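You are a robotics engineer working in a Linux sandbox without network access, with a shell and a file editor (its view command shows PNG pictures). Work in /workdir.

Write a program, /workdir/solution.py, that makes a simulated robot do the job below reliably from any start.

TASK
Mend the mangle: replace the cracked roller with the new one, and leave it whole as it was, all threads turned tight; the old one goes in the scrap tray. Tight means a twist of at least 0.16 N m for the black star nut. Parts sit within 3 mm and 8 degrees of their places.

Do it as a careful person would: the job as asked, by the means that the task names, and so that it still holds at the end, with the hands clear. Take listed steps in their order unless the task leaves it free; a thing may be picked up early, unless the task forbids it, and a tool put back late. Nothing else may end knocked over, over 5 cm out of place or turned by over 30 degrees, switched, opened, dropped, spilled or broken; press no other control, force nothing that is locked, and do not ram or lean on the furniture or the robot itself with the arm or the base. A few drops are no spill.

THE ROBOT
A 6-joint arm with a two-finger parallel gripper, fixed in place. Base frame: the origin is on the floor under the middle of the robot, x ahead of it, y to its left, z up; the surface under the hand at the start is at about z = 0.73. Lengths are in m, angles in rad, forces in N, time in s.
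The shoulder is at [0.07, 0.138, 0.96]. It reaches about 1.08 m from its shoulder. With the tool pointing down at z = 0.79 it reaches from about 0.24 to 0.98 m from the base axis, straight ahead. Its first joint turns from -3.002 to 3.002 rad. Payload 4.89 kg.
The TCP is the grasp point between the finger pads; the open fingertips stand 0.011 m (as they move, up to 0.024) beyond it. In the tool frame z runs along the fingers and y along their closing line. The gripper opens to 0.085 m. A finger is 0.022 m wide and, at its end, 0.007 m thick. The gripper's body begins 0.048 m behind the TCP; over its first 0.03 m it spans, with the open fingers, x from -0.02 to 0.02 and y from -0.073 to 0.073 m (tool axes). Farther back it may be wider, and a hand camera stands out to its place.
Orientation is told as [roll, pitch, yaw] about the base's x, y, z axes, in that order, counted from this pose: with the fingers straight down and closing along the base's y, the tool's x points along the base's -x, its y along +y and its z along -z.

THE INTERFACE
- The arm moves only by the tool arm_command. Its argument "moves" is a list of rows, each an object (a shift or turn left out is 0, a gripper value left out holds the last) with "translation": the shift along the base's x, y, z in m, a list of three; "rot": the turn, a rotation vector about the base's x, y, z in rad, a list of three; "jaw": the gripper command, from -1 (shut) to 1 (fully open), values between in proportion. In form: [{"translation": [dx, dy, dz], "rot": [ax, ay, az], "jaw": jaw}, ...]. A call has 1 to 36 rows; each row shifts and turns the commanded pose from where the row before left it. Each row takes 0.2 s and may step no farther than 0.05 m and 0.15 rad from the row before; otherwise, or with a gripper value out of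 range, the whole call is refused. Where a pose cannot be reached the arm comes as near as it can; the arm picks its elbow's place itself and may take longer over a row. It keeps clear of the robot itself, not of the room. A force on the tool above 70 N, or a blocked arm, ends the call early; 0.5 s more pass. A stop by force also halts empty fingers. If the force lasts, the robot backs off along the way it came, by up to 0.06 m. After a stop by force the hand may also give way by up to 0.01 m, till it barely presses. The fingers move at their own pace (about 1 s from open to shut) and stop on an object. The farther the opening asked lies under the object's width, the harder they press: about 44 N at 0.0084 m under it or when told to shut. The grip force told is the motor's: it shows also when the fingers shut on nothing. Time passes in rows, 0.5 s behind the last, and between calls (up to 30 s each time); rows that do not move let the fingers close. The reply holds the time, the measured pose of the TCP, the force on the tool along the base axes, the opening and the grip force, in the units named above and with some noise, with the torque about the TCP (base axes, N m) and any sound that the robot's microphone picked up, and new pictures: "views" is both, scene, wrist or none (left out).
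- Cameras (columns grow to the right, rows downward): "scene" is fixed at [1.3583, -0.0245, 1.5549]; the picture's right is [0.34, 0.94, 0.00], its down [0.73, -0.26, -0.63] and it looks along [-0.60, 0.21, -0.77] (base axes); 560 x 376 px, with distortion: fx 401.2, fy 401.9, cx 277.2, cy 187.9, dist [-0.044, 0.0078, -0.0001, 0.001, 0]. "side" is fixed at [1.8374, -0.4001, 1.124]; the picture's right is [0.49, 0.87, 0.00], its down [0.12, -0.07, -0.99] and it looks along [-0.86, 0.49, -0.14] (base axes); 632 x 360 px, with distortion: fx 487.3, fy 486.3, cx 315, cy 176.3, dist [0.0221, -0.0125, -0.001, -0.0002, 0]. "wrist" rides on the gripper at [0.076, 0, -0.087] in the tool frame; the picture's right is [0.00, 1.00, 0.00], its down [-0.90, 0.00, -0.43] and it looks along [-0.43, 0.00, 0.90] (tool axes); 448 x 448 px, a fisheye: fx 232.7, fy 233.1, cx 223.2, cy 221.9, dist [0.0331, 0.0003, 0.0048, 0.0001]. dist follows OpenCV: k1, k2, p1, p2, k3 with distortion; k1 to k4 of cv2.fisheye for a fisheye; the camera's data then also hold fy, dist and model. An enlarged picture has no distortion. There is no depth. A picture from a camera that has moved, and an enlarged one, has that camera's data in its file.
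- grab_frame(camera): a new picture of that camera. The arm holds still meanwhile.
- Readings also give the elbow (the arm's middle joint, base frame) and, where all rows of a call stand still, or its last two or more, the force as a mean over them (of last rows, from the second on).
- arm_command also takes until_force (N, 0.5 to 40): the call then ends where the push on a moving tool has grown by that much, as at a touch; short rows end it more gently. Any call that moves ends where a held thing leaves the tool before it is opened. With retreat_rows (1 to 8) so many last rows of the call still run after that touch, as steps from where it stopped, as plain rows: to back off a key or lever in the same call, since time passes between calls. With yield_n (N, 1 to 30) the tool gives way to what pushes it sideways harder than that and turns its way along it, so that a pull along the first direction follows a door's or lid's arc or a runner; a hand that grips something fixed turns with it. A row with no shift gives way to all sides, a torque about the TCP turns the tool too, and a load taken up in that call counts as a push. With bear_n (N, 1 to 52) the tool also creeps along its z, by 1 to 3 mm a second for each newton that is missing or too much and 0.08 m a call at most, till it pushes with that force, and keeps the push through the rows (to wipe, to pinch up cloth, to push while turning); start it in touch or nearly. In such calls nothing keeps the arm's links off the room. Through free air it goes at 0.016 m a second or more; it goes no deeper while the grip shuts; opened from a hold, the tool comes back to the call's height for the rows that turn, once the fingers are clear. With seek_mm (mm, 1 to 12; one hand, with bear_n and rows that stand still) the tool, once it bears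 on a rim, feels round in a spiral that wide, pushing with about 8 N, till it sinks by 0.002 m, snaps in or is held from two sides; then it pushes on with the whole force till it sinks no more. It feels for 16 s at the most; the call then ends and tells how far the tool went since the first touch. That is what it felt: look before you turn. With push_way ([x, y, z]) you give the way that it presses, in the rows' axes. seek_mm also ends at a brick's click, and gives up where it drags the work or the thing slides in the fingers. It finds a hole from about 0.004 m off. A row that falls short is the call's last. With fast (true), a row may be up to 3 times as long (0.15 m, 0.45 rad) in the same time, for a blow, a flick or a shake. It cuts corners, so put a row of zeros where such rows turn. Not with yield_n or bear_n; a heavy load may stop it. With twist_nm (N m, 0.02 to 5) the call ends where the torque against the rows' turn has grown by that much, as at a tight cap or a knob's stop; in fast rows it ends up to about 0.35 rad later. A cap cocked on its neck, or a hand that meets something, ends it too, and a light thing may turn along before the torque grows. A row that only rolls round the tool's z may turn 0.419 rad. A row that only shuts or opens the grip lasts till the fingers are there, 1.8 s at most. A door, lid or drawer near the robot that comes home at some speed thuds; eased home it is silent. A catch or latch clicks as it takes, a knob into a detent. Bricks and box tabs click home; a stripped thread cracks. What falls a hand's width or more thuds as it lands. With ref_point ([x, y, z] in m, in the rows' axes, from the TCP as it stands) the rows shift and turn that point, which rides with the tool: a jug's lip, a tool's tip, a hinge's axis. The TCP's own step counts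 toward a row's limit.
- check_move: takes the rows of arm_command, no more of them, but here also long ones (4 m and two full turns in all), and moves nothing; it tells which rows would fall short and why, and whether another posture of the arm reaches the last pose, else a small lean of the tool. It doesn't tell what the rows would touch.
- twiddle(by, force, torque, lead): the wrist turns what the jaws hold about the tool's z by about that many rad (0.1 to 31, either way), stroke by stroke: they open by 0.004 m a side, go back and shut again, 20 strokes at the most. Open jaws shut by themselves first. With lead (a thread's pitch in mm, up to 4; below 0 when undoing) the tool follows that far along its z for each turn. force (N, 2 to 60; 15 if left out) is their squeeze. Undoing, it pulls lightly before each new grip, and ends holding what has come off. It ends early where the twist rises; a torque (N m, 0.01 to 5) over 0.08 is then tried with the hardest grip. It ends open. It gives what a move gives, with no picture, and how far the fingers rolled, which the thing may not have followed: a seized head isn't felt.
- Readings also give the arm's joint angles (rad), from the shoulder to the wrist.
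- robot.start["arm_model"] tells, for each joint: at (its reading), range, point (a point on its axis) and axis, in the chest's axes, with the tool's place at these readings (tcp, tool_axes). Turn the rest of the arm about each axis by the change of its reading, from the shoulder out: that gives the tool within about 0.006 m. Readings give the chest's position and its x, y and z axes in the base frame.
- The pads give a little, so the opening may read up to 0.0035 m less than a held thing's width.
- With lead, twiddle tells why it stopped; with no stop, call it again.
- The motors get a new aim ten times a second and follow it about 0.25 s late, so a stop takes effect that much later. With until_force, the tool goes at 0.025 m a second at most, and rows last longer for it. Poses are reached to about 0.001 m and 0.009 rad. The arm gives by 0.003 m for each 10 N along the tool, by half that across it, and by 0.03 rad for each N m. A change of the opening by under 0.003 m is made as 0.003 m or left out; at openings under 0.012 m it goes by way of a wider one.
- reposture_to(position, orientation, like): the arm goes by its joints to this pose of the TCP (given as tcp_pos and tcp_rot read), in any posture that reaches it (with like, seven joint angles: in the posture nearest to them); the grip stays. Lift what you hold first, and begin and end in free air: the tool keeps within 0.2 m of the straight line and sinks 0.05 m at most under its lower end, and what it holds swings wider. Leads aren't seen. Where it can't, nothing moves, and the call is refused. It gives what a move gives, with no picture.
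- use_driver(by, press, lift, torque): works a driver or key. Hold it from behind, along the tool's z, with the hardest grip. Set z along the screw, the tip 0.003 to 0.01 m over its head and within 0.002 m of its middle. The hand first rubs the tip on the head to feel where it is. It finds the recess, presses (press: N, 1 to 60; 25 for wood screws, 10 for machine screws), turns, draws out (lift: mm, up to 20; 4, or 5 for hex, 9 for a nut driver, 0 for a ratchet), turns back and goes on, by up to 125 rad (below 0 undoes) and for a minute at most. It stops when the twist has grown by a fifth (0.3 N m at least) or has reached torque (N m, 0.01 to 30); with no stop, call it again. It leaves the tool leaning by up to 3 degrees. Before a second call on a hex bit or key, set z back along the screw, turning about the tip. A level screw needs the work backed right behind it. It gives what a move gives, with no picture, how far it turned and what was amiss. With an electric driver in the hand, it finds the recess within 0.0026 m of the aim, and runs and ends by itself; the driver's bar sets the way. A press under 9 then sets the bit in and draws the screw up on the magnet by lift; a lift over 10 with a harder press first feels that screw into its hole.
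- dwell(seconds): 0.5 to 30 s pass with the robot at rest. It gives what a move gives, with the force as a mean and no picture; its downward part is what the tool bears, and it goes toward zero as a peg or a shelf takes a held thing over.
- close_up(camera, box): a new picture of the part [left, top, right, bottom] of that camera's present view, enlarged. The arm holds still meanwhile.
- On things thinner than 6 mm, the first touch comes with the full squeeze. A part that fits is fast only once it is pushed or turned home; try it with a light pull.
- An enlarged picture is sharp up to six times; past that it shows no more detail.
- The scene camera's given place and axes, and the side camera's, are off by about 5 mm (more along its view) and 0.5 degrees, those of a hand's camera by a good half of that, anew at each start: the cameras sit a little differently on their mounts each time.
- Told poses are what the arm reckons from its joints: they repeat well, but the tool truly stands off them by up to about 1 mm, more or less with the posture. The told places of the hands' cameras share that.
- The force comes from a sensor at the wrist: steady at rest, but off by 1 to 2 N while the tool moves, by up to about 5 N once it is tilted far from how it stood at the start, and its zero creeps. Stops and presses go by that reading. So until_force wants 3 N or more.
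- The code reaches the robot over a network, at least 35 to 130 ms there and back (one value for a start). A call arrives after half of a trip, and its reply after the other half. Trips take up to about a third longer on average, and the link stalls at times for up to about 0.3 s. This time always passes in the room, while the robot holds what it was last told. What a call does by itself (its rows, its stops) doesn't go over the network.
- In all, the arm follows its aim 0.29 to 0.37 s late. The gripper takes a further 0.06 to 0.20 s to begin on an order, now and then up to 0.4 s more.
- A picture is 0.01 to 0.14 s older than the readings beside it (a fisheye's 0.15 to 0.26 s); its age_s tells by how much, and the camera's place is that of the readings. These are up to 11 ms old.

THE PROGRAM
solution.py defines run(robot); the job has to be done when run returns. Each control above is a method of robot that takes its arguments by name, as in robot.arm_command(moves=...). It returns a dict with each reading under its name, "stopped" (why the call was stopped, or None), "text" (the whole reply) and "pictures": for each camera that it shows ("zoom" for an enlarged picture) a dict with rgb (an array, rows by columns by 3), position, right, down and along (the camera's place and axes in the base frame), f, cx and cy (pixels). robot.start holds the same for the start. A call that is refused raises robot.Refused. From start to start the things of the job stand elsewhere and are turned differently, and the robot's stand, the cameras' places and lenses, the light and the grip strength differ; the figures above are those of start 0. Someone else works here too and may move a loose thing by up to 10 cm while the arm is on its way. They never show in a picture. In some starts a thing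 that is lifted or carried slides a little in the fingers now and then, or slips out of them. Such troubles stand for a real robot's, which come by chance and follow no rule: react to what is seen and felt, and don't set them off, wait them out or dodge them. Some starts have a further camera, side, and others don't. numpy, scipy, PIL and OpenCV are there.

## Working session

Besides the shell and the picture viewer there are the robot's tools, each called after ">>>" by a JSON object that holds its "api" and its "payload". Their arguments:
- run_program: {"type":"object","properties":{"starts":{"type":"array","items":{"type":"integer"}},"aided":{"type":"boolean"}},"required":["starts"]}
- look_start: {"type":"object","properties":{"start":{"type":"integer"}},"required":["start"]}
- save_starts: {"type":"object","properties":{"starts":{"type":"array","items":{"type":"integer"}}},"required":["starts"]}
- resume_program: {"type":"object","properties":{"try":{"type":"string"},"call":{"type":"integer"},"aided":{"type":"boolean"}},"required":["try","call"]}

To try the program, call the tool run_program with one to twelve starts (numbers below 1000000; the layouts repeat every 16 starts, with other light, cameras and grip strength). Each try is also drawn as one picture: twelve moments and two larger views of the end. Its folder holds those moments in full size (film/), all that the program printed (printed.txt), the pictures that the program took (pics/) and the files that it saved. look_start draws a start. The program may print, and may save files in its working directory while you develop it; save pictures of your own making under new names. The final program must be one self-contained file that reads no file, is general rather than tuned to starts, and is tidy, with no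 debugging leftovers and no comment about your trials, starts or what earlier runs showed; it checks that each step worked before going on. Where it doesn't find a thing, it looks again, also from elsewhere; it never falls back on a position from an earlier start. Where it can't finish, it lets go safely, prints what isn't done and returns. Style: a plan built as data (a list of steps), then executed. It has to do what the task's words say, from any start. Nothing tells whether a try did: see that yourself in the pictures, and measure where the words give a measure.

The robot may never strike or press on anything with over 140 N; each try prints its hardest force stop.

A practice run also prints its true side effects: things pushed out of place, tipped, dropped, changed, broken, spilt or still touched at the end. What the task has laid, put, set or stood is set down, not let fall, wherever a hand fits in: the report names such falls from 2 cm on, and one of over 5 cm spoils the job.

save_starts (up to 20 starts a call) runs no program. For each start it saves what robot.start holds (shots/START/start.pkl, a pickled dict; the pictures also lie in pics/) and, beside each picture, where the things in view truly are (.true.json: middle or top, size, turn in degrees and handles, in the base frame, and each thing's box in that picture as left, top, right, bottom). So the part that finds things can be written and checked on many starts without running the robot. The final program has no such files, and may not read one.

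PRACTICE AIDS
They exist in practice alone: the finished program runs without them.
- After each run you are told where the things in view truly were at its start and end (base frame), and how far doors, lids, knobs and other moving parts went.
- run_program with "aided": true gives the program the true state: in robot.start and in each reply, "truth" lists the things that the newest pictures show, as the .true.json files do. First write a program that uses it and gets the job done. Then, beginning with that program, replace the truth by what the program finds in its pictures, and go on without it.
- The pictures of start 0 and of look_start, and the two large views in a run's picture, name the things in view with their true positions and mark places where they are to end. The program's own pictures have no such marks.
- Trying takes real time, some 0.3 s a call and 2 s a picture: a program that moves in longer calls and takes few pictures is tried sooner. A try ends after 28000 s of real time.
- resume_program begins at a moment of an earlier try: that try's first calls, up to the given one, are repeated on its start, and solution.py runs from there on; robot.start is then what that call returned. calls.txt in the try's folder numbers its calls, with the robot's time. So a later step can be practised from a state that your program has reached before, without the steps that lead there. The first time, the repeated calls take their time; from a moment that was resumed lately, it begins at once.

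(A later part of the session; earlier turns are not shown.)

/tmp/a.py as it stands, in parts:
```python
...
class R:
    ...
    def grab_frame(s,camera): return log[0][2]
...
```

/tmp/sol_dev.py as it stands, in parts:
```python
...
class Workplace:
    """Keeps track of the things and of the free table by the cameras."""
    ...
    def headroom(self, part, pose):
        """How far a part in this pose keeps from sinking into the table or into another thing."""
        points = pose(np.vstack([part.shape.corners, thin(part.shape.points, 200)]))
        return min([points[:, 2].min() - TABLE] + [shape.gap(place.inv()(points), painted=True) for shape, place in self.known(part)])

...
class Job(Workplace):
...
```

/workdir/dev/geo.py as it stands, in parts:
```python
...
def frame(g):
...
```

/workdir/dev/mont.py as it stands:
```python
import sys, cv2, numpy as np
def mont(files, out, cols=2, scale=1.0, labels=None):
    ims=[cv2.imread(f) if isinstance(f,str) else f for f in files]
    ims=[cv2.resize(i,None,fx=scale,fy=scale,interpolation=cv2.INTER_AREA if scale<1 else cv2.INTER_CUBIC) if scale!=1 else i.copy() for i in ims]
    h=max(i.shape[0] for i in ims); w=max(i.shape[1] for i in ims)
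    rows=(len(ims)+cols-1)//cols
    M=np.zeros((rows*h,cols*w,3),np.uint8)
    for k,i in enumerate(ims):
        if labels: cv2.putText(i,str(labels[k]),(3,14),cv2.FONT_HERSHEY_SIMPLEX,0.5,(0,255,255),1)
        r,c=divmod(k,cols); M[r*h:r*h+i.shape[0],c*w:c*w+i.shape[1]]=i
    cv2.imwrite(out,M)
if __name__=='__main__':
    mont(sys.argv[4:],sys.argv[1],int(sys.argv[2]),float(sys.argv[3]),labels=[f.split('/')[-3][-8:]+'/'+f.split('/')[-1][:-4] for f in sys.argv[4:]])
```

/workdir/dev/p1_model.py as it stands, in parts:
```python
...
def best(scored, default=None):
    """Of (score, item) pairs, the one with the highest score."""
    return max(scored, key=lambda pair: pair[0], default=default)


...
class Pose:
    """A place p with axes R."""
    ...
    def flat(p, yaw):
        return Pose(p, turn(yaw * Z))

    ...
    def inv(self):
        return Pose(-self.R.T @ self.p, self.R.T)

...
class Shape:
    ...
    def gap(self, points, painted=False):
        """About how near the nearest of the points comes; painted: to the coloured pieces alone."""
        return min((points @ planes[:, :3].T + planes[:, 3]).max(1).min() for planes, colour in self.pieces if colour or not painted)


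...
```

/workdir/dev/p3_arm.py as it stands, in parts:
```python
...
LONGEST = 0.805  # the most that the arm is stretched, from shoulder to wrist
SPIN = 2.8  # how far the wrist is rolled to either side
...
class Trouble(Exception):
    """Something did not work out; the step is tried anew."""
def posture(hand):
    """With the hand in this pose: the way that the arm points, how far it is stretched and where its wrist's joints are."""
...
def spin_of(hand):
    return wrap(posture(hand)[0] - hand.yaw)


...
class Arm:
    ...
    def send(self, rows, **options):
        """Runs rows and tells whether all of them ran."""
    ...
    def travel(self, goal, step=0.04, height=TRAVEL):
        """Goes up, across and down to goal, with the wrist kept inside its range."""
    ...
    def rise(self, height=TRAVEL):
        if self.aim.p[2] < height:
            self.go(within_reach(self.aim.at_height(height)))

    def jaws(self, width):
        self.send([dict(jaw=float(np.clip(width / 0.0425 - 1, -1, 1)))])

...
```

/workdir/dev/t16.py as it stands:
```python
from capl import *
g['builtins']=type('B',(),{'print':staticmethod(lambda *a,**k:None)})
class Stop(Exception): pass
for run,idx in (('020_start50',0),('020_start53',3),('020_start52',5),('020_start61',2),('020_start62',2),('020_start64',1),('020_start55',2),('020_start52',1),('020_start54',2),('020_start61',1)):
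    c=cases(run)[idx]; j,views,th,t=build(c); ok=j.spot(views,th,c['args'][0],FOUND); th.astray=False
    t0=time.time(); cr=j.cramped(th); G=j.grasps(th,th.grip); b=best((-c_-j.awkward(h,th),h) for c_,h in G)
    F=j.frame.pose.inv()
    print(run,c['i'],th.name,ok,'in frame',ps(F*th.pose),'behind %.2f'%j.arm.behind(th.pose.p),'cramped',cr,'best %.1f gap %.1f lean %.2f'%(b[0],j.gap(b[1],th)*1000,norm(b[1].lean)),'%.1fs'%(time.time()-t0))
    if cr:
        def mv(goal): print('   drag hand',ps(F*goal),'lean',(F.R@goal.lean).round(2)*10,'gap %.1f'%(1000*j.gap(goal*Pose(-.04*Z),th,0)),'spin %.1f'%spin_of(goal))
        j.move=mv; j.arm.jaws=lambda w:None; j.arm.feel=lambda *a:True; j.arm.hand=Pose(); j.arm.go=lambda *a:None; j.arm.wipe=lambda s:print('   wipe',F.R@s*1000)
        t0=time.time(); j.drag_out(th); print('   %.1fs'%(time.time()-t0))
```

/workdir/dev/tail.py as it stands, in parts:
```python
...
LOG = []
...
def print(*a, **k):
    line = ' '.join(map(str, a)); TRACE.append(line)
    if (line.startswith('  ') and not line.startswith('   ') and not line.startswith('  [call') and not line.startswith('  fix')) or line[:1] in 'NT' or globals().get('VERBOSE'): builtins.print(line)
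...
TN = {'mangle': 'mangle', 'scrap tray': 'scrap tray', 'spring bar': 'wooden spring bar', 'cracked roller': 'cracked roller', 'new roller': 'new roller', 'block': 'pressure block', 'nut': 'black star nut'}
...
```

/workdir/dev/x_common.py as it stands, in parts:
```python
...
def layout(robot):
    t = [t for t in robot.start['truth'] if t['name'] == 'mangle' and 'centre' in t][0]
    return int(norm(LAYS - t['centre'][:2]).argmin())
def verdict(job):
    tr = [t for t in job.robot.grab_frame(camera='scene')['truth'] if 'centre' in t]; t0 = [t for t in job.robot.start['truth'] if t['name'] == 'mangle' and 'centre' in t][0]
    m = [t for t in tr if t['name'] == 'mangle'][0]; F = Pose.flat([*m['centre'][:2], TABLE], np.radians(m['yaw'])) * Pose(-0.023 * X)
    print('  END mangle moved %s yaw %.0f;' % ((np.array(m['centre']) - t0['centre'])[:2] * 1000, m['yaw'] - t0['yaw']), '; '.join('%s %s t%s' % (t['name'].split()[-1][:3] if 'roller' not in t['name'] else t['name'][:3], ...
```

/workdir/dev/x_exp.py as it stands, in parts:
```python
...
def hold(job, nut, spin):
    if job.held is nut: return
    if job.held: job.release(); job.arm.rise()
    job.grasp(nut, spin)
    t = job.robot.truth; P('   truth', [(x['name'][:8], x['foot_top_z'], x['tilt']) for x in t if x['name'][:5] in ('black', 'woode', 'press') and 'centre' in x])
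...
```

```bash
cd /workdir/dev && cat build.sh capl.py x_common.py x_b.py tail.py; time python3 t16.py
```

```text
#!/bin/bash
# build.sh            -> final solution.py ; build.sh dev [extra.py] -> with logging
cd /workdir
cat dev/p1_model.py dev/p2_vision.py dev/p3_arm.py dev/p4_place.py dev/p5_job.py > solution.py
if [ "$1" = dev ]; then cat dev/tail.py $2 >> solution.py; fi
python3 -m py_compile solution.py && wc -l solution.py
"""loads captured searches into a Workplace of the present code"""
from dbg import *
_logs={}
def cases(run):
    return pickle.load(open(f'/workdir/dev/cap/cap_{run}.pkl','rb'))
def build(c):
    run=c['run']
    if run not in _logs: _logs.clear(); _logs[run]=logof(run)
    L=_logs[run]; j=Job(Fake(L)); j.robot.truth=c['truth']; j.fix=c['fix']; j.table=c['table']; j.grid=level_grid(c['grid0'],.7,CELL); j.arm.back=c['back']; j.frame.slack=ON_TABLE
    for n,(p,seated,astray) in c['things'].items(): t=j.things[n]; t.pose=p and Pose(*p); t.seated=seated; t.astray=astray
    views=[]
    for i,grey in c['views']:
        v=views_of(L,c['fix'],i,i)[0]; v.grey=grey; views.append(v)
    th=j.things[c['name']]; n=[v for k,v in TN.items() if th.name.endswith(k)][0]
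    tr=[t for v in views for t in truth(v,n)]
    tr=[t for t in tr if not any(o is not th and o.shape is th.shape and norm(o.pose.p-t['centre'])<.012 for o in j.parts)]
    return j,views,th,(tr[-1] if tr else None)

LAYS = np.array([[0.951, 0.149], [0.441, -0.433], [0.758, 0.091], [0.966, 0.053], [0.709, 0.163], [0.787, 0.152], [0.498, 0.638], [0.387, -0.575], [0.878, -0.037], [0.931, -0.038], [0.364, -0.558], [0.906, 0.028], [0.9, -0.066], [0.72, 0.411], [0.476, -0.637], [0.452, -0.589]])
def layout(robot):
    t = [t for t in robot.start['truth'] if t['name'] == 'mangle' and 'centre' in t][0]
    return int(norm(LAYS - t['centre'][:2]).argmin())
def verdict(job):
    tr = [t for t in job.robot.grab_frame(camera='scene')['truth'] if 'centre' in t]; t0 = [t for t in job.robot.start['truth'] if t['name'] == 'mangle' and 'centre' in t][0]
    m = [t for t in tr if t['name'] == 'mangle'][0]; F = Pose.flat([*m['centre'][:2], TABLE], np.radians(m['yaw'])) * Pose(-0.023 * X)
    print('  END mangle moved %s yaw %.0f;' % ((np.array(m['centre']) - t0['centre'])[:2] * 1000, m['yaw'] - t0['yaw']), '; '.join('%s %s t%s' % (t['name'].split()[-1][:3] if 'roller' not in t['name'] else t['name'][:3], (F.inv()(t['centre']) * 1000).round().astype(int).tolist(), t.get('tilt')) for t in tr if t['name'] in list(TN.values())[2:]))
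DROPS = {2: [('first nut', 0, .3, 0), ('second block', 1, .7, 0)], 4: [('first block', 0, .15, 0), ('spring bar', 1, .5, 0)],
         5: [('spring bar', 0, .1, 0), ('second nut', 1, .8, 0)], 6: [('cracked roller', 0, .15, 0), ('new roller', 1, .5, 0)],
         7: [('second nut', 0, .6, .5), ('first block', 1, .3, 0)], 10: [('second block', 0, .5, .4), ('new roller', 1, .05, 0)],
         13: [('cracked roller', 0, .6, 0), ('first nut', 1, .5, 0)], 14: [('second nut', 0, .1, 0), ('spring bar', 0, .6, 0)],
         1: [('first block', 0, .6, 0), ('new roller', 1, .85, 0)], 15: [('first nut', 0, .0, 0), ('second block', 0, .0, 0), ('cracked roller', 0, .0, 0)],
         0: [('second block', 0, .9, .5), ('first nut', 1, .1, .5)], 9: [('first nut', 0, .9, .5), ('spring bar', 1, .85, 0)]}
_move = Workplace.move
def move(s, goal):
    if s.held:
        todo = DROPS.get(layout(s.robot), []); phase = int(s.held is s.new or s.new.seated)
        for d in todo:
            if d[:2] == (s.held.name, phase):
                todo.remove(d); a = s.arm.aim; f = d[2]
                p = Pose((a.p + f * (goal.p - a.p)), turn(f * wrap(goal.yaw - a.yaw) * Z * s.held.long) @ a.R).at_height(TRAVEL)
                s.arm.travel(within_reach(p), 0.025)
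                if d[3]: s.arm.go(s.arm.aim * Pose(R=turn(d[3] * Y)))
                s.arm.jaws(0.05); s.arm.send([dict(translation=[0, 0, 0])] * 3); s.arm.jaws(0)
                tr = [t for t in s.robot.grab_frame(camera='scene')['truth'] if t['name'] == [v for k, v in TN.items() if d[0].endswith(k)][0] and 'centre' in t]
                print('  forced drop #%d' % len(LOG), d, [((s.frame.pose.inv()(t['centre']) * 1000).round().tolist(), t.get('tilt')) for t in tr])
                raise Trouble('the arm was stopped (forced)')
    _move(s, goal)
Workplace.move = move
def extra(job):
    verdict(job)


# ================= DEV ONLY =================
import pickle, time, traceback
np.set_printoptions(precision=1, suppress=True, linewidth=170)
LOG = []
import builtins; TRACE = []
def print(*a, **k):
    line = ' '.join(map(str, a)); TRACE.append(line)
    if (line.startswith('  ') and not line.startswith('   ') and not line.startswith('  [call') and not line.startswith('  fix')) or line[:1] in 'NT' or globals().get('VERBOSE'): builtins.print(line)
class Rec:
    def __init__(s, robot):
        s.r = robot; s.start = robot.start; s.Refused = robot.Refused; s.truth = robot.start.get('truth'); s.t = 0; LOG.append(('start', {}, robot.start))
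    def __getattr__(s, name):
        def call(**k):
            r = getattr(s.r, name)(**k); LOG.append((name, k, r)); s.t = r.get('t', s.t)
            if r.get('pictures'): s.truth = r.get('truth')
            if r.get('stopped') or r.get('heard'): print('      #%d t%.0f STOP %s %s F%s z%.4f' % (len(LOG) - 1, s.t, (r.get('stopped') or '')[:90], r.get('heard') or '', r.get('wrist_force'), r['tcp_pos'][2]))
            return r
        return call
TN = {'mangle': 'mangle', 'scrap tray': 'scrap tray', 'spring bar': 'wooden spring bar', 'cracked roller': 'cracked roller', 'new roller': 'new roller', 'block': 'pressure block', 'nut': 'black star nut'}
def err(job, thing):
    tr = getattr(job.robot, 'truth', None)
    if not tr or thing.pose is None: return ''
    n = [v for k, v in TN.items() if thing.name.endswith(k)][0]
    c = [t for t in tr if t['name'] == n and 'centre' in t]
    if not c: return '(no truth)'
    t = min(c, key=lambda t: norm(np.array(t['centre']) - thing.pose.p)); p = thing.pose.p
    if n == 'mangle': p = p + 0.023 * np.array([np.cos(np.radians(t['yaw'])), np.sin(np.radians(t['yaw'])), 0]) + 0.065 * Z
    return 'ERR %s yaw %.1f tilt %s' % ((p - t['centre']) * 1000, np.degrees(wrap(thing.pose.yaw - np.radians(t['yaw']), thing.period)), t.get('tilt'))
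AG = []; MS = []
_ag = View.agreement
def ag(s, *a, **k):
    AG.append(_ag(s, *a, **k)); return AG[-1]
View.agreement = ag
_match = Workplace.match
def match(s, views, thing, *a):
    r = _match(s, views, thing, *a); MS.append((thing, *r)); return r
Workplace.match = match
def ps(p): return 'None' if p is None else '%s y%.1f l%s' % (p.p * 1000, np.degrees(p.yaw), np.degrees(p.lean[:2]) if p.R[2, 2] > 0.85 else 'UP%s' % (p.R[2] * 10))
_spot = Workplace.spot
def spot(s, view, thing, *a):
    t0 = time.time(); n = len(MS); r = _spot(s, view, thing, *a)
    ms = sorted([m[1:] for m in MS[n:] if m[0] is thing], key=lambda m: -m[0]) or [(0, Pose())]
    rival = max([m[0] for m in ms if norm(m[1].p - ms[0][1].p) > 0.008], default=0)
    print('    #%d spot %s %s %.2f/%.2f n%d %s %s %.1fs' % (len(LOG) - 1, thing.name, 'ok' if r else 'MISSED', ms[0][0], rival, len(ms), ps(thing.pose), err(s, thing), time.time() - t0)); return r
Workplace.spot = spot
_held = Workplace.see_held
def see_held(s, view, lifted):
    n = len(AG); h = s.hold
    try: _held(s, view, lifted)
    finally: print('    #%d held %s %.2f n%d %s moved %s %s' % (len(LOG) - 1, s.held.name, max(AG[n:]), len(AG) - n, ps(s.hold), (s.hold.p - h.p) * 1000, err(s, s.held)))
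Workplace.see_held = see_held
_roll = Arm.roll
def roll(s, spin, lead=0.0, step=0.4, **k):
    s0 = s.spin; r = _roll(s, spin, lead, step, **k); TW.append('%.0f' % (s.twist * 100))
    if s.width < 0.034 and abs(spin - s0) > 0.2: print('      #%d roll q6 %.3f p %s F %s Mz %.2f w %.1f' % (len(LOG) - 1, s.spin, s.hand.p * 1000, s.force, s.twist, s.width * 1000))
    return r
Arm.roll = roll
TW = []
def logged(name):
    f = getattr(Job, name)
    def g(s, *a):
        TW.clear(); s0 = s.arm.spin; r = f(s, *a); print('    #%d %s %s -> %s roll %.2f: %s' % (len(LOG) - 1, name, s.held and s.held.name, r, s.arm.spin - s0, ' '.join(TW))); return r
    setattr(Job, name, g)
logged('draw_up'); logged('holds')
_settle = Arm.settle
def settle(s):
    p = s.hand.p; _settle(s); print('  settle #%d moved %s F %s' % (len(LOG) - 1, (s.hand.p - p) * 1000, s.force)); print('    ' + s.reply['text'][:400].replace('\n', ' | '))
Arm.settle = settle
_wipe = Arm.wipe
def wipe(s, shift):
    p = s.hand.p; _wipe(s, shift); print('  wipe #%d %s moved %s F %s lean %s' % (len(LOG) - 1, shift * 1000, (s.hand.p - p) * 1000, s.force, np.degrees(s.hand.lean))); print('    ' + s.reply.get('text', '')[:300].replace('\n', ' | '))
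Arm.wipe = wipe
_attempt = attempt
def attempt(job, step, names, *a):
    global JOB
    JOB = job; print('  [call %d, t %.0f, real %.0f]' % (len(LOG) - 1, job.robot.t, time.time() - T0))
    r = _attempt(job, step, names, *a)
    if step is Job.survey: print('  fix', job.fix * 1000, ps(job.frame.pose), err(job, job.frame))
    return r
_run = run
def run(robot):
    global T0
    T0 = time.time(); robot = Rec(robot)
    try:
        _run(robot)
        if 'extra' in globals(): extra(JOB)
    except Exception: print(traceback.format_exc())
    finally:
        print('  [end call %d, t %.0f, real %.0f]' % (len(LOG) - 1, robot.t, time.time() - T0))
        if not globals().get('VERBOSE'): open('trace.txt', 'w').write('\n'.join(TRACE) + '\n'); pickle.dump([(n, k, {**{a: b for a, b in r.items() if a != 'text'}, 'pictures': {c: {a: b for a, b in p.items() if a != 'rgb'} for c, p in r.get('pictures', {}).items()}}) for n, k, r in LOG], open('log.pkl', 'wb'))
real	3m15.986s
user	3m54.778s
sys	0m0.557s
```

```bash
cd /workdir/dev && cat dbg.py; sed -i 's/^class Stop.*/import builtins as B_; print=B_.print/' t16.py && time python3 t16.py
```

```text
import sys; sys.path.insert(0,'/workdir/dev')
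from replay import *
from mont import mont
g=load(); globals().update({k:v for k,v in g.items() if k not in('run','__name__')})
def views_of(log,fix=np.zeros(6),lo=1,hi=10**9):
    out=[]
    for i,(n,k,r) in enumerate(log):
        if lo<=i<=hi and r.get('pictures',{}).get('wrist') is not None and 'tcp_pos' in r:
            H=Pose(r['tcp_pos'],Rotation.from_euler('xyz',r['tcp_rot']).as_matrix())
            v=View(r['pictures']['wrist'],fix,[(hand_shape(r['gripper_width']),H)]); v.H=H; v.i=i; v.raw=r['pictures']['wrist']['rgb']; v.truth=r.get('truth'); v.r=r; out.append(v)
    return out
def draw(v,items,sc=2,crop=None):
    im=cv2.resize(np.ascontiguousarray(v.raw[:,:,::-1]),None,fx=sc,fy=sc,interpolation=cv2.INTER_CUBIC); U=[]
    for sh,p in items:
        pts,_=sh.edges(p.inv()(v.camera.p)); w=p(pts); k=v.sees(w,items)
        for u in v.project(w[k]): U.append(u); cv2.circle(im,tuple(np.round((u+0.5)*sc-0.5).astype(int)),1 if sc>1.5 else 0,(0,0,255),-1)
    if crop:
        c=np.clip((v.project(items[0][1].p)*sc).astype(int),crop//2,448*sc-crop//2).astype(int); im=im[c[1]-crop//2:c[1]+crop//2,c[0]-crop//2:c[0]+crop//2]
    return im
RID=[(BAR,Pose([0,0,.102])),(OLD_ROLLER,Pose([0,0,.06]))]+[(NUT,Pose([e*.12,0,.116])) for e in (-1,1)]+[(BLOCK,Pose([e*.095,0,.0826])) for e in (-1,1)]
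def truth(v,name): return [t for t in (v.truth or []) if t['name']==name and 'centre' in t]
def true_frame(v):
    t=truth(v,'mangle')[0]; y=np.radians(t['yaw']); return Pose.flat([t['centre'][0]-0.023*np.cos(y),t['centre'][1]-0.023*np.sin(y),TABLE],y)
import json
def pic_views(run,fix=np.zeros(6),w=0.085):
    out=[]; fs=sorted(glob.glob(f'/workdir/runs/{run}/pics/*_wrist.json'))
    for f in fs:
        p=json.load(open(f)); p['rgb']=cv2.imread(f[:-4]+'png')[:,:,::-1]; v=View(p,fix)
        if not out: st=pickle.load(open('/workdir/shots/%d/start.pkl'%(int(run.split('start')[1])%16),'rb')); M=v.told.inv()*Pose(st['tcp_pos'],Rotation.from_euler('xyz',st['tcp_rot']).as_matrix())
        v.H=v.told*M; v.blockers=[(hand_shape(w),v.H)]; v.raw=p['rgb']; v.i=int(os.path.basename(f)[:3])-1; out.append(v)
    return out
020_start50 77 first nut True in frame [-124.9  -36.6   19. ] y-122.8 l[-0.1 -1. ] behind -0.23 cramped True best -21.6 gap -0.4 lean 0.50 0.7s
   drag hand [-115.5  -57.1   86.8] y-155.4 l[26.1 11.9] lean [ 4.5  2.1 -0. ] gap -6.2 spin 0.5
   wipe [ 25.  -54.6   0. ]
   1.8s
020_start53 427 second nut True in frame [119.2 -32.7  20.6] y-113.9 l[-0.3  0.8] behind -0.27 cramped True best -25.1 gap -5.3 lean 0.50 0.5s
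   drag hand [119.7 -63.5  84.9] y90.9 lUP[ 6.4 -0.   7.6] lean [7.  0.1 0. ] gap 2.8 spin -1.8
   wipe [  0.9 -60.    0. ]
   1.1s
020_start52 271 first block True in frame [235.7 228.9  12.3] y175.1 l[1.8 0.1] behind -0.20 cramped False best -2.3 gap 17.6 lean 0.00 0.2s
020_start61 335 first nut True in frame [-184.9  -10.     6.7] y1.2 l[-0.6  0.7] behind -0.20 cramped False best -12.3 gap 6.6 lean 0.25 0.6s
020_start62 143 second nut True in frame [ 261.2 -400.9   16. ] y-79.1 lUP[-8.7 -5.   0. ] behind 0.20 cramped False best -15.3 gap 46.8 lean 0.50 0.2s
020_start64 200 second block True in frame [ 142.9 -100.2   10.8] y-48.6 lUP[-10.   -0.    0.4] behind -0.34 cramped False best -10.1 gap -1.7 lean 0.00 0.2s
020_start55 276 first block True in frame [   5.3 -194.1   21.6] y-42.0 lUP[-9.9 -0.1  1.5] behind -0.06 cramped False best -1.1 gap 14.1 lean 0.00 0.2s
020_start52 172 first block True in frame [ -16.2 -165.2   13.9] y28.3 lUP[10.   0.   0.3] behind -0.06 cramped False best -11.9 gap 9.8 lean 0.25 0.2s
020_start54 255 new roller True in frame [37.2 96.1 38.6] y-105.1 l[-9.1  2.5] behind -0.09 cramped False best -2.3 gap 13.5 lean 0.00 0.0s
020_start61 208 cracked roller True in frame [-160.9   82.1   14.3] y96.1 l[-0.8 -0.1] behind -0.13 cramped False best -4.8 gap 6.6 lean 0.00 0.0s
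real	3m1.461s
user	3m39.241s
sys	0m0.450s
```

```bash
cd /workdir && cat > dev/x_c.py <<'EOF'
DROPS = {1: ('first nut', -.122, -.038), 2: ('first nut', -.12, .038), 4: ('first nut', -.06, -.037), 5: ('first nut', 0, .04), 6: ('first nut', -.10, -.072),
         7: ('first nut', .12, -.038), 10: ('first nut', .152, .045), 13: ('first nut', -.152, 0), 14: ('first block', -.05, .038), 15: ('first block', -.12, -.036),
         8: ('spring bar', 0, -.072), 0: ('spring bar', 0, .045), 3: ('cracked roller', 0, .072), 9: ('first block', .06, -.07), 11: ('second block', .12, .036), 12: ('first nut', .06, .036)}
_move = Workplace.move
DONE = []
def move(s, goal):
    d = DROPS[layout(s.robot)]
    if s.held and s.held.name == d[0] and not DONE:
        DONE.append(1); part = s.held; ch = []
        for k in range(2 if part.long else 12):
            for z in np.arange(0.02, 0.17, 0.004):
                place = s.frame.pose * Pose.flat([d[1], d[2], z], k * (np.pi if part.long else np.pi / 6))
                h = place * s.hold.inv()
                if abs(spin_of(h)) < SPIN and posture(h)[1] < LONGEST and s.gap(h, part, 0.045) > 0.005 and s.headroom(part, place) > 0.002: ch.append((-z, h)); break
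        h = best(ch)[1]
        s.arm.travel(h, 0.025); s.arm.jaws(s.span + 0.012); s.arm.send([dict(translation=[0, 0, 0])] * 3); s.arm.rise(); s.arm.jaws(0)
        tr = [t for t in s.robot.grab_frame(camera='scene')['truth'] if t['name'] == [v for k, v in TN.items() if d[0].endswith(k)][0] and 'centre' in t]
        print('  forced drop #%d' % len(LOG), d, 'from %.0f' % (-1000 * best(ch)[0]), [((s.frame.pose.inv()(t['centre']) * 1000).round().tolist(), t.get('tilt')) for t in tr])
        raise Trouble('the arm was stopped (forced)')
    _move(s, goal)
Workplace.move = move
_attempt2 = attempt
def attempt(job, step, names, *a):
    return True if DONE and step is not Job.withdraw else _attempt2(job, step, names, *a)
def extra(job):
    verdict(job)
EOF
cat dev/replay.py dev/fake.py | head -120; dev/build.sh dev "dev/x_common.py dev/x_c.py"
```

```text
"""replay.py RUN : runs the present dev build on the recorded replies (pictures come in recorded order)"""
import sys,pickle,glob,os
def load(extra=''):
    g={'__name__':'sol','VERBOSE':True}
    src=''.join(open('/workdir/dev/'+f).read() for f in ('p1_model.py','p2_vision.py','p3_arm.py','p4_place.py','p5_job.py','tail.py'))+extra
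    open('/tmp/sol_dev.py','w').write(src); exec(compile(src,'/tmp/sol_dev.py','exec'),g); return g
class End(BaseException): pass
class Fake:
    offline=True
    class Refused(Exception): pass
    def __init__(s,log,stop=None): s.log=log; s.start=log[0][2]; s.i=0; s.stop=stop or len(log)-1
    def __getattr__(s,name):
        def call(**k):
            s.i+=1
            if s.i>s.stop: raise End()
            n,kk,r=s.log[s.i]
            if n!=name or set(k)!=set(kk): print('DIVERGED at',s.i,name,list(k),n,list(kk)); raise End()
            return r
        return call
def logof(run):
    import cv2
    d='/workdir/runs/'+run; log=pickle.load(open(d+'/log.pkl','rb')); files=sorted(glob.glob(d+'/pics/*.png'),key=lambda f:int(os.path.basename(f).split('_')[0]))
    by={}
    for f in files: by.setdefault(os.path.basename(f)[:-4].split('_')[1],[]).append(f)
    for n,k,r in log:
        for c,p in r.get('pictures',{}).items(): p['rgb']=cv2.imread(by[c].pop(0))[:,:,::-1]
    return log
def replay(run,stop=None,extra='',g=None):
    g=g or load(extra)
    try: g['run'](Fake(logof(run),stop))
    except End: pass
    return g
if __name__=='__main__': replay(sys.argv[1],int(sys.argv[2]) if len(sys.argv)>2 else None)
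"""kinematic stand-in with oracle vision: exercises the job's logic only"""
from dbg import *
class Bot:
    class Refused(Exception): pass
    def __init__(s,F,tumble=None):
        s.start=pickle.load(open('/workdir/shots/5/start.pkl','rb')); s.H=Pose(s.start['tcp_pos']); s.w=.085; s.F=F; s.T={}; s.held=None; s.ang={}; s.n=0; s.tw=0; s.tumble=tumble or {}; s.low=9
    def arm_command(s,moves,**k):
        stop=None; s.n+=1; j=g['JOB']
        for m in moves:
            t=np.array(m.get('translation',[0,0,0.])); r=np.array(m.get('rot',[0,0,0.]))
            assert norm(t)<=.05 and (norm(r)<=.15 or norm(r)<.419 and norm(np.cross(r,s.H.R[:,2]))<.01),m
            s.H=Pose(s.H.p+t,turn(r)@s.H.R)
            if 'jaw' in m:
                s.w=(m['jaw']+1)*.0425; 
                if s.w>0 and s.held:
                    p=s.T[s.held]; P=j.things[s.held]
                    if p.p[2]<.755 and not 'roller' in s.held: print('   put',s.held,ps(p))
                    s.held=None
                if s.w==0:
                    n=min([p.name for p in j.parts],key=lambda n:norm(s.T[n].p-s.H(-.02*Z))); s.held=n; s.hold=s.H.inv()*s.T[n]; s.w=j.things[n].width(s.H); s.tw=0; s.F0=s.H.inv()*s.T['mangle'] if n=='spring bar' and j.nuts[0].seated else None; s.all={k:s.H.inv()*v for k,v in s.T.items()}
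            if s.held:
                P=j.things[s.held]; s.T[s.held]=s.H*s.hold
                if s.F0:
                    for q in j.mangle(): s.T[q.name]=s.H*s.all[q.name]
                z=s.T[s.held](P.shape.corners)[:,2].min(); seat=s.T['mangle']*P.seat
                if 'nut' in s.held and P.seated:
                    a=s.ang[s.held]=s.ang.get(s.held,0)-r[2]; s.tw=float(np.clip(s.tw-r[2]*8,-.3,max(.03,a*.5))) if a>0 else .03
                    if s.tw>k.get('twist_nm',9): stop='twist'
                elif k.get('until_force') and t[2]<0:
                    floor=seat.p[2]+FREE_RUN*('nut' in s.held) if norm((s.T[s.held].p-seat.p)[:2])<.01 else s.T[s.held].p[2]-z+TABLE+.004*(s.held=='cracked roller')
                    d=floor-s.T[s.held].p[2]
                    if d>0: s.H=s.H+d*Z; s.T[s.held]=s.H*s.hold; stop='touch'
                if s.held in s.tumble and not P.seated and s.H.p[2]>.9 and norm(t[:2])>.01:
                    s.T[s.held]=Pose.flat([*(s.T['mangle']([0,.12,0])[:2]),TABLE],2.)*P.lies[s.tumble.pop(s.held)]; s.held=None; s.w=0; stop='left'
            s.low=min(s.low,s.H(hand_shape(s.w,True).corners)[:,2].min()); assert abs(spin_of(s.H))<2.97,spin_of(s.H)
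            if stop: break
        return dict(tcp_pos=s.H.p,tcp_rot=Rotation.from_matrix(s.H.R).as_euler('xyz'),gripper_width=s.w,wrist_force=[0,0,0],moment=[0,0,s.tw],stopped=stop,pictures=s.start['pictures'],t=s.n,**{'joint angles':[spin_of(s.H)]})
def go(F,tumble=None):
    b=Bot(F,tumble)
    def survey(j):
        j.put(j.frame,F); j.put(j.new,Pose.flat([.75,.42,.757],0.3)); j.tray.pose=Pose.flat([.45,.36,TABLE],.3); j.grid=level_grid(F.p,.7,CELL); j.table=(abs(j.grid[...,0]-.75)<.4)&(abs(j.grid[...,1]-.1)<.42); j.arm.back=(np.array([.6,.39]),np.array([-.2,.98])); b.T={n:t.pose for n,t in j.things.items()}
        b.H=j.arm.aim=j.arm.hand; j.arm.spin=spin_of(b.H)
    def spot(j,v,t,r=0,l=0):
        if t.seated: j.put(j.frame,b.T['mangle'])
        j.put(t,t.nearest_alike(b.T[t.name],t.pose)); return True
    Workplace.spot=spot; Workplace.see_held=lambda j,v,l:None; Workplace.balance=lambda j,v:None
    P=g['PLAN']; P[0]=P[1]=('x',lambda j:None); P[2]=('s',survey)
    g['run'](b); print('lowest hand point',b.low)
    for p in g['JOB'].parts: print(p.name,ps(b.T['mangle'].inv()*b.T[p.name]))
if __name__=='__main__':
    go(Pose.flat([.9,.14,TABLE],.3),{'first nut':1,'second nut':2,'first block':1,'second block':4})
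1755 solution.py
```

```bash
cd /workdir && (python3 dev/replay.py 017_start30 4 2>&1 | tail -5; python3 dev/replay.py 019_start42 90 2>&1 | tail -8; python3 dev/fake.py 2>&1 | tail -14)
```

```text
  [call 0, t 0, real 1]
    #3 spot mangle ok 0.68/0.35 n17 [ 471.2 -615.4  728. ] y106.4 l[-0.1  0.2] ERR [ 1.5 -0.5 -2. ] yaw 0.4 tilt 0 1.9s
survey the table
  [call 3, t 6, real 3]
  [end call 4, t 10, real 3]
unscrew the second nut
  [call 72, t 164, real 20]
    #74 spot mangle ok 0.78/0.00 n1 [ 385.  -547.6  730. ] y22.9 l[0. 0.] ERR [-0.2  0.4  0. ] yaw -0.1 tilt 0 0.1s
    #74 spot second nut ok 0.81/0.00 n4 [ 495.5 -500.9  845.8] y25.2 l[0.4 0.1] ERR [ 0.5 -0.9 -0.2] yaw 2.2 tilt 0 0.2s
      #79 roll q6 -2.801 p [ 494.9 -501.9  865.6] F [-2.7 -0.9  0.3] Mz -0.03 w 29.3
      #84 roll q6 -2.801 p [ 495.  -501.8  867.2] F [-0.7 -2.7  0.2] Mz -0.03 w 29.3
      #89 roll q6 -2.805 p [ 495.1 -501.5  868.5] F [-1.1 -2.6  0.1] Mz -0.03 w 29.3
  [end call 90, t 200, real 20]
put the mangle back
  [call 789, t 789, real 19]
withdraw the hand
  [call 801, t 801, real 19]
The mangle is mended.
  [end call 802, t 802, real 19]
lowest hand point 0.7251581146341498
spring bar [  0.   0. 102.] y-0.0 l[-0. -0.]
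cracked roller [-364.9  343.2   20.8] y-0.0 l[-0. -0.]
new roller [-0.  0. 60.] y-0.0 l[-0. -0.]
first block [-95.    0.   82.6] y-0.0 l[-0.  0.]
second block [95.  -0.  82.6] y-0.0 l[ 0. -0.]
first nut [-120.     0.   116.5] y57.0 l[-0. -0.]
second nut [120.   -0.  116.5] y-57.2 l[ 0. -0.]
```

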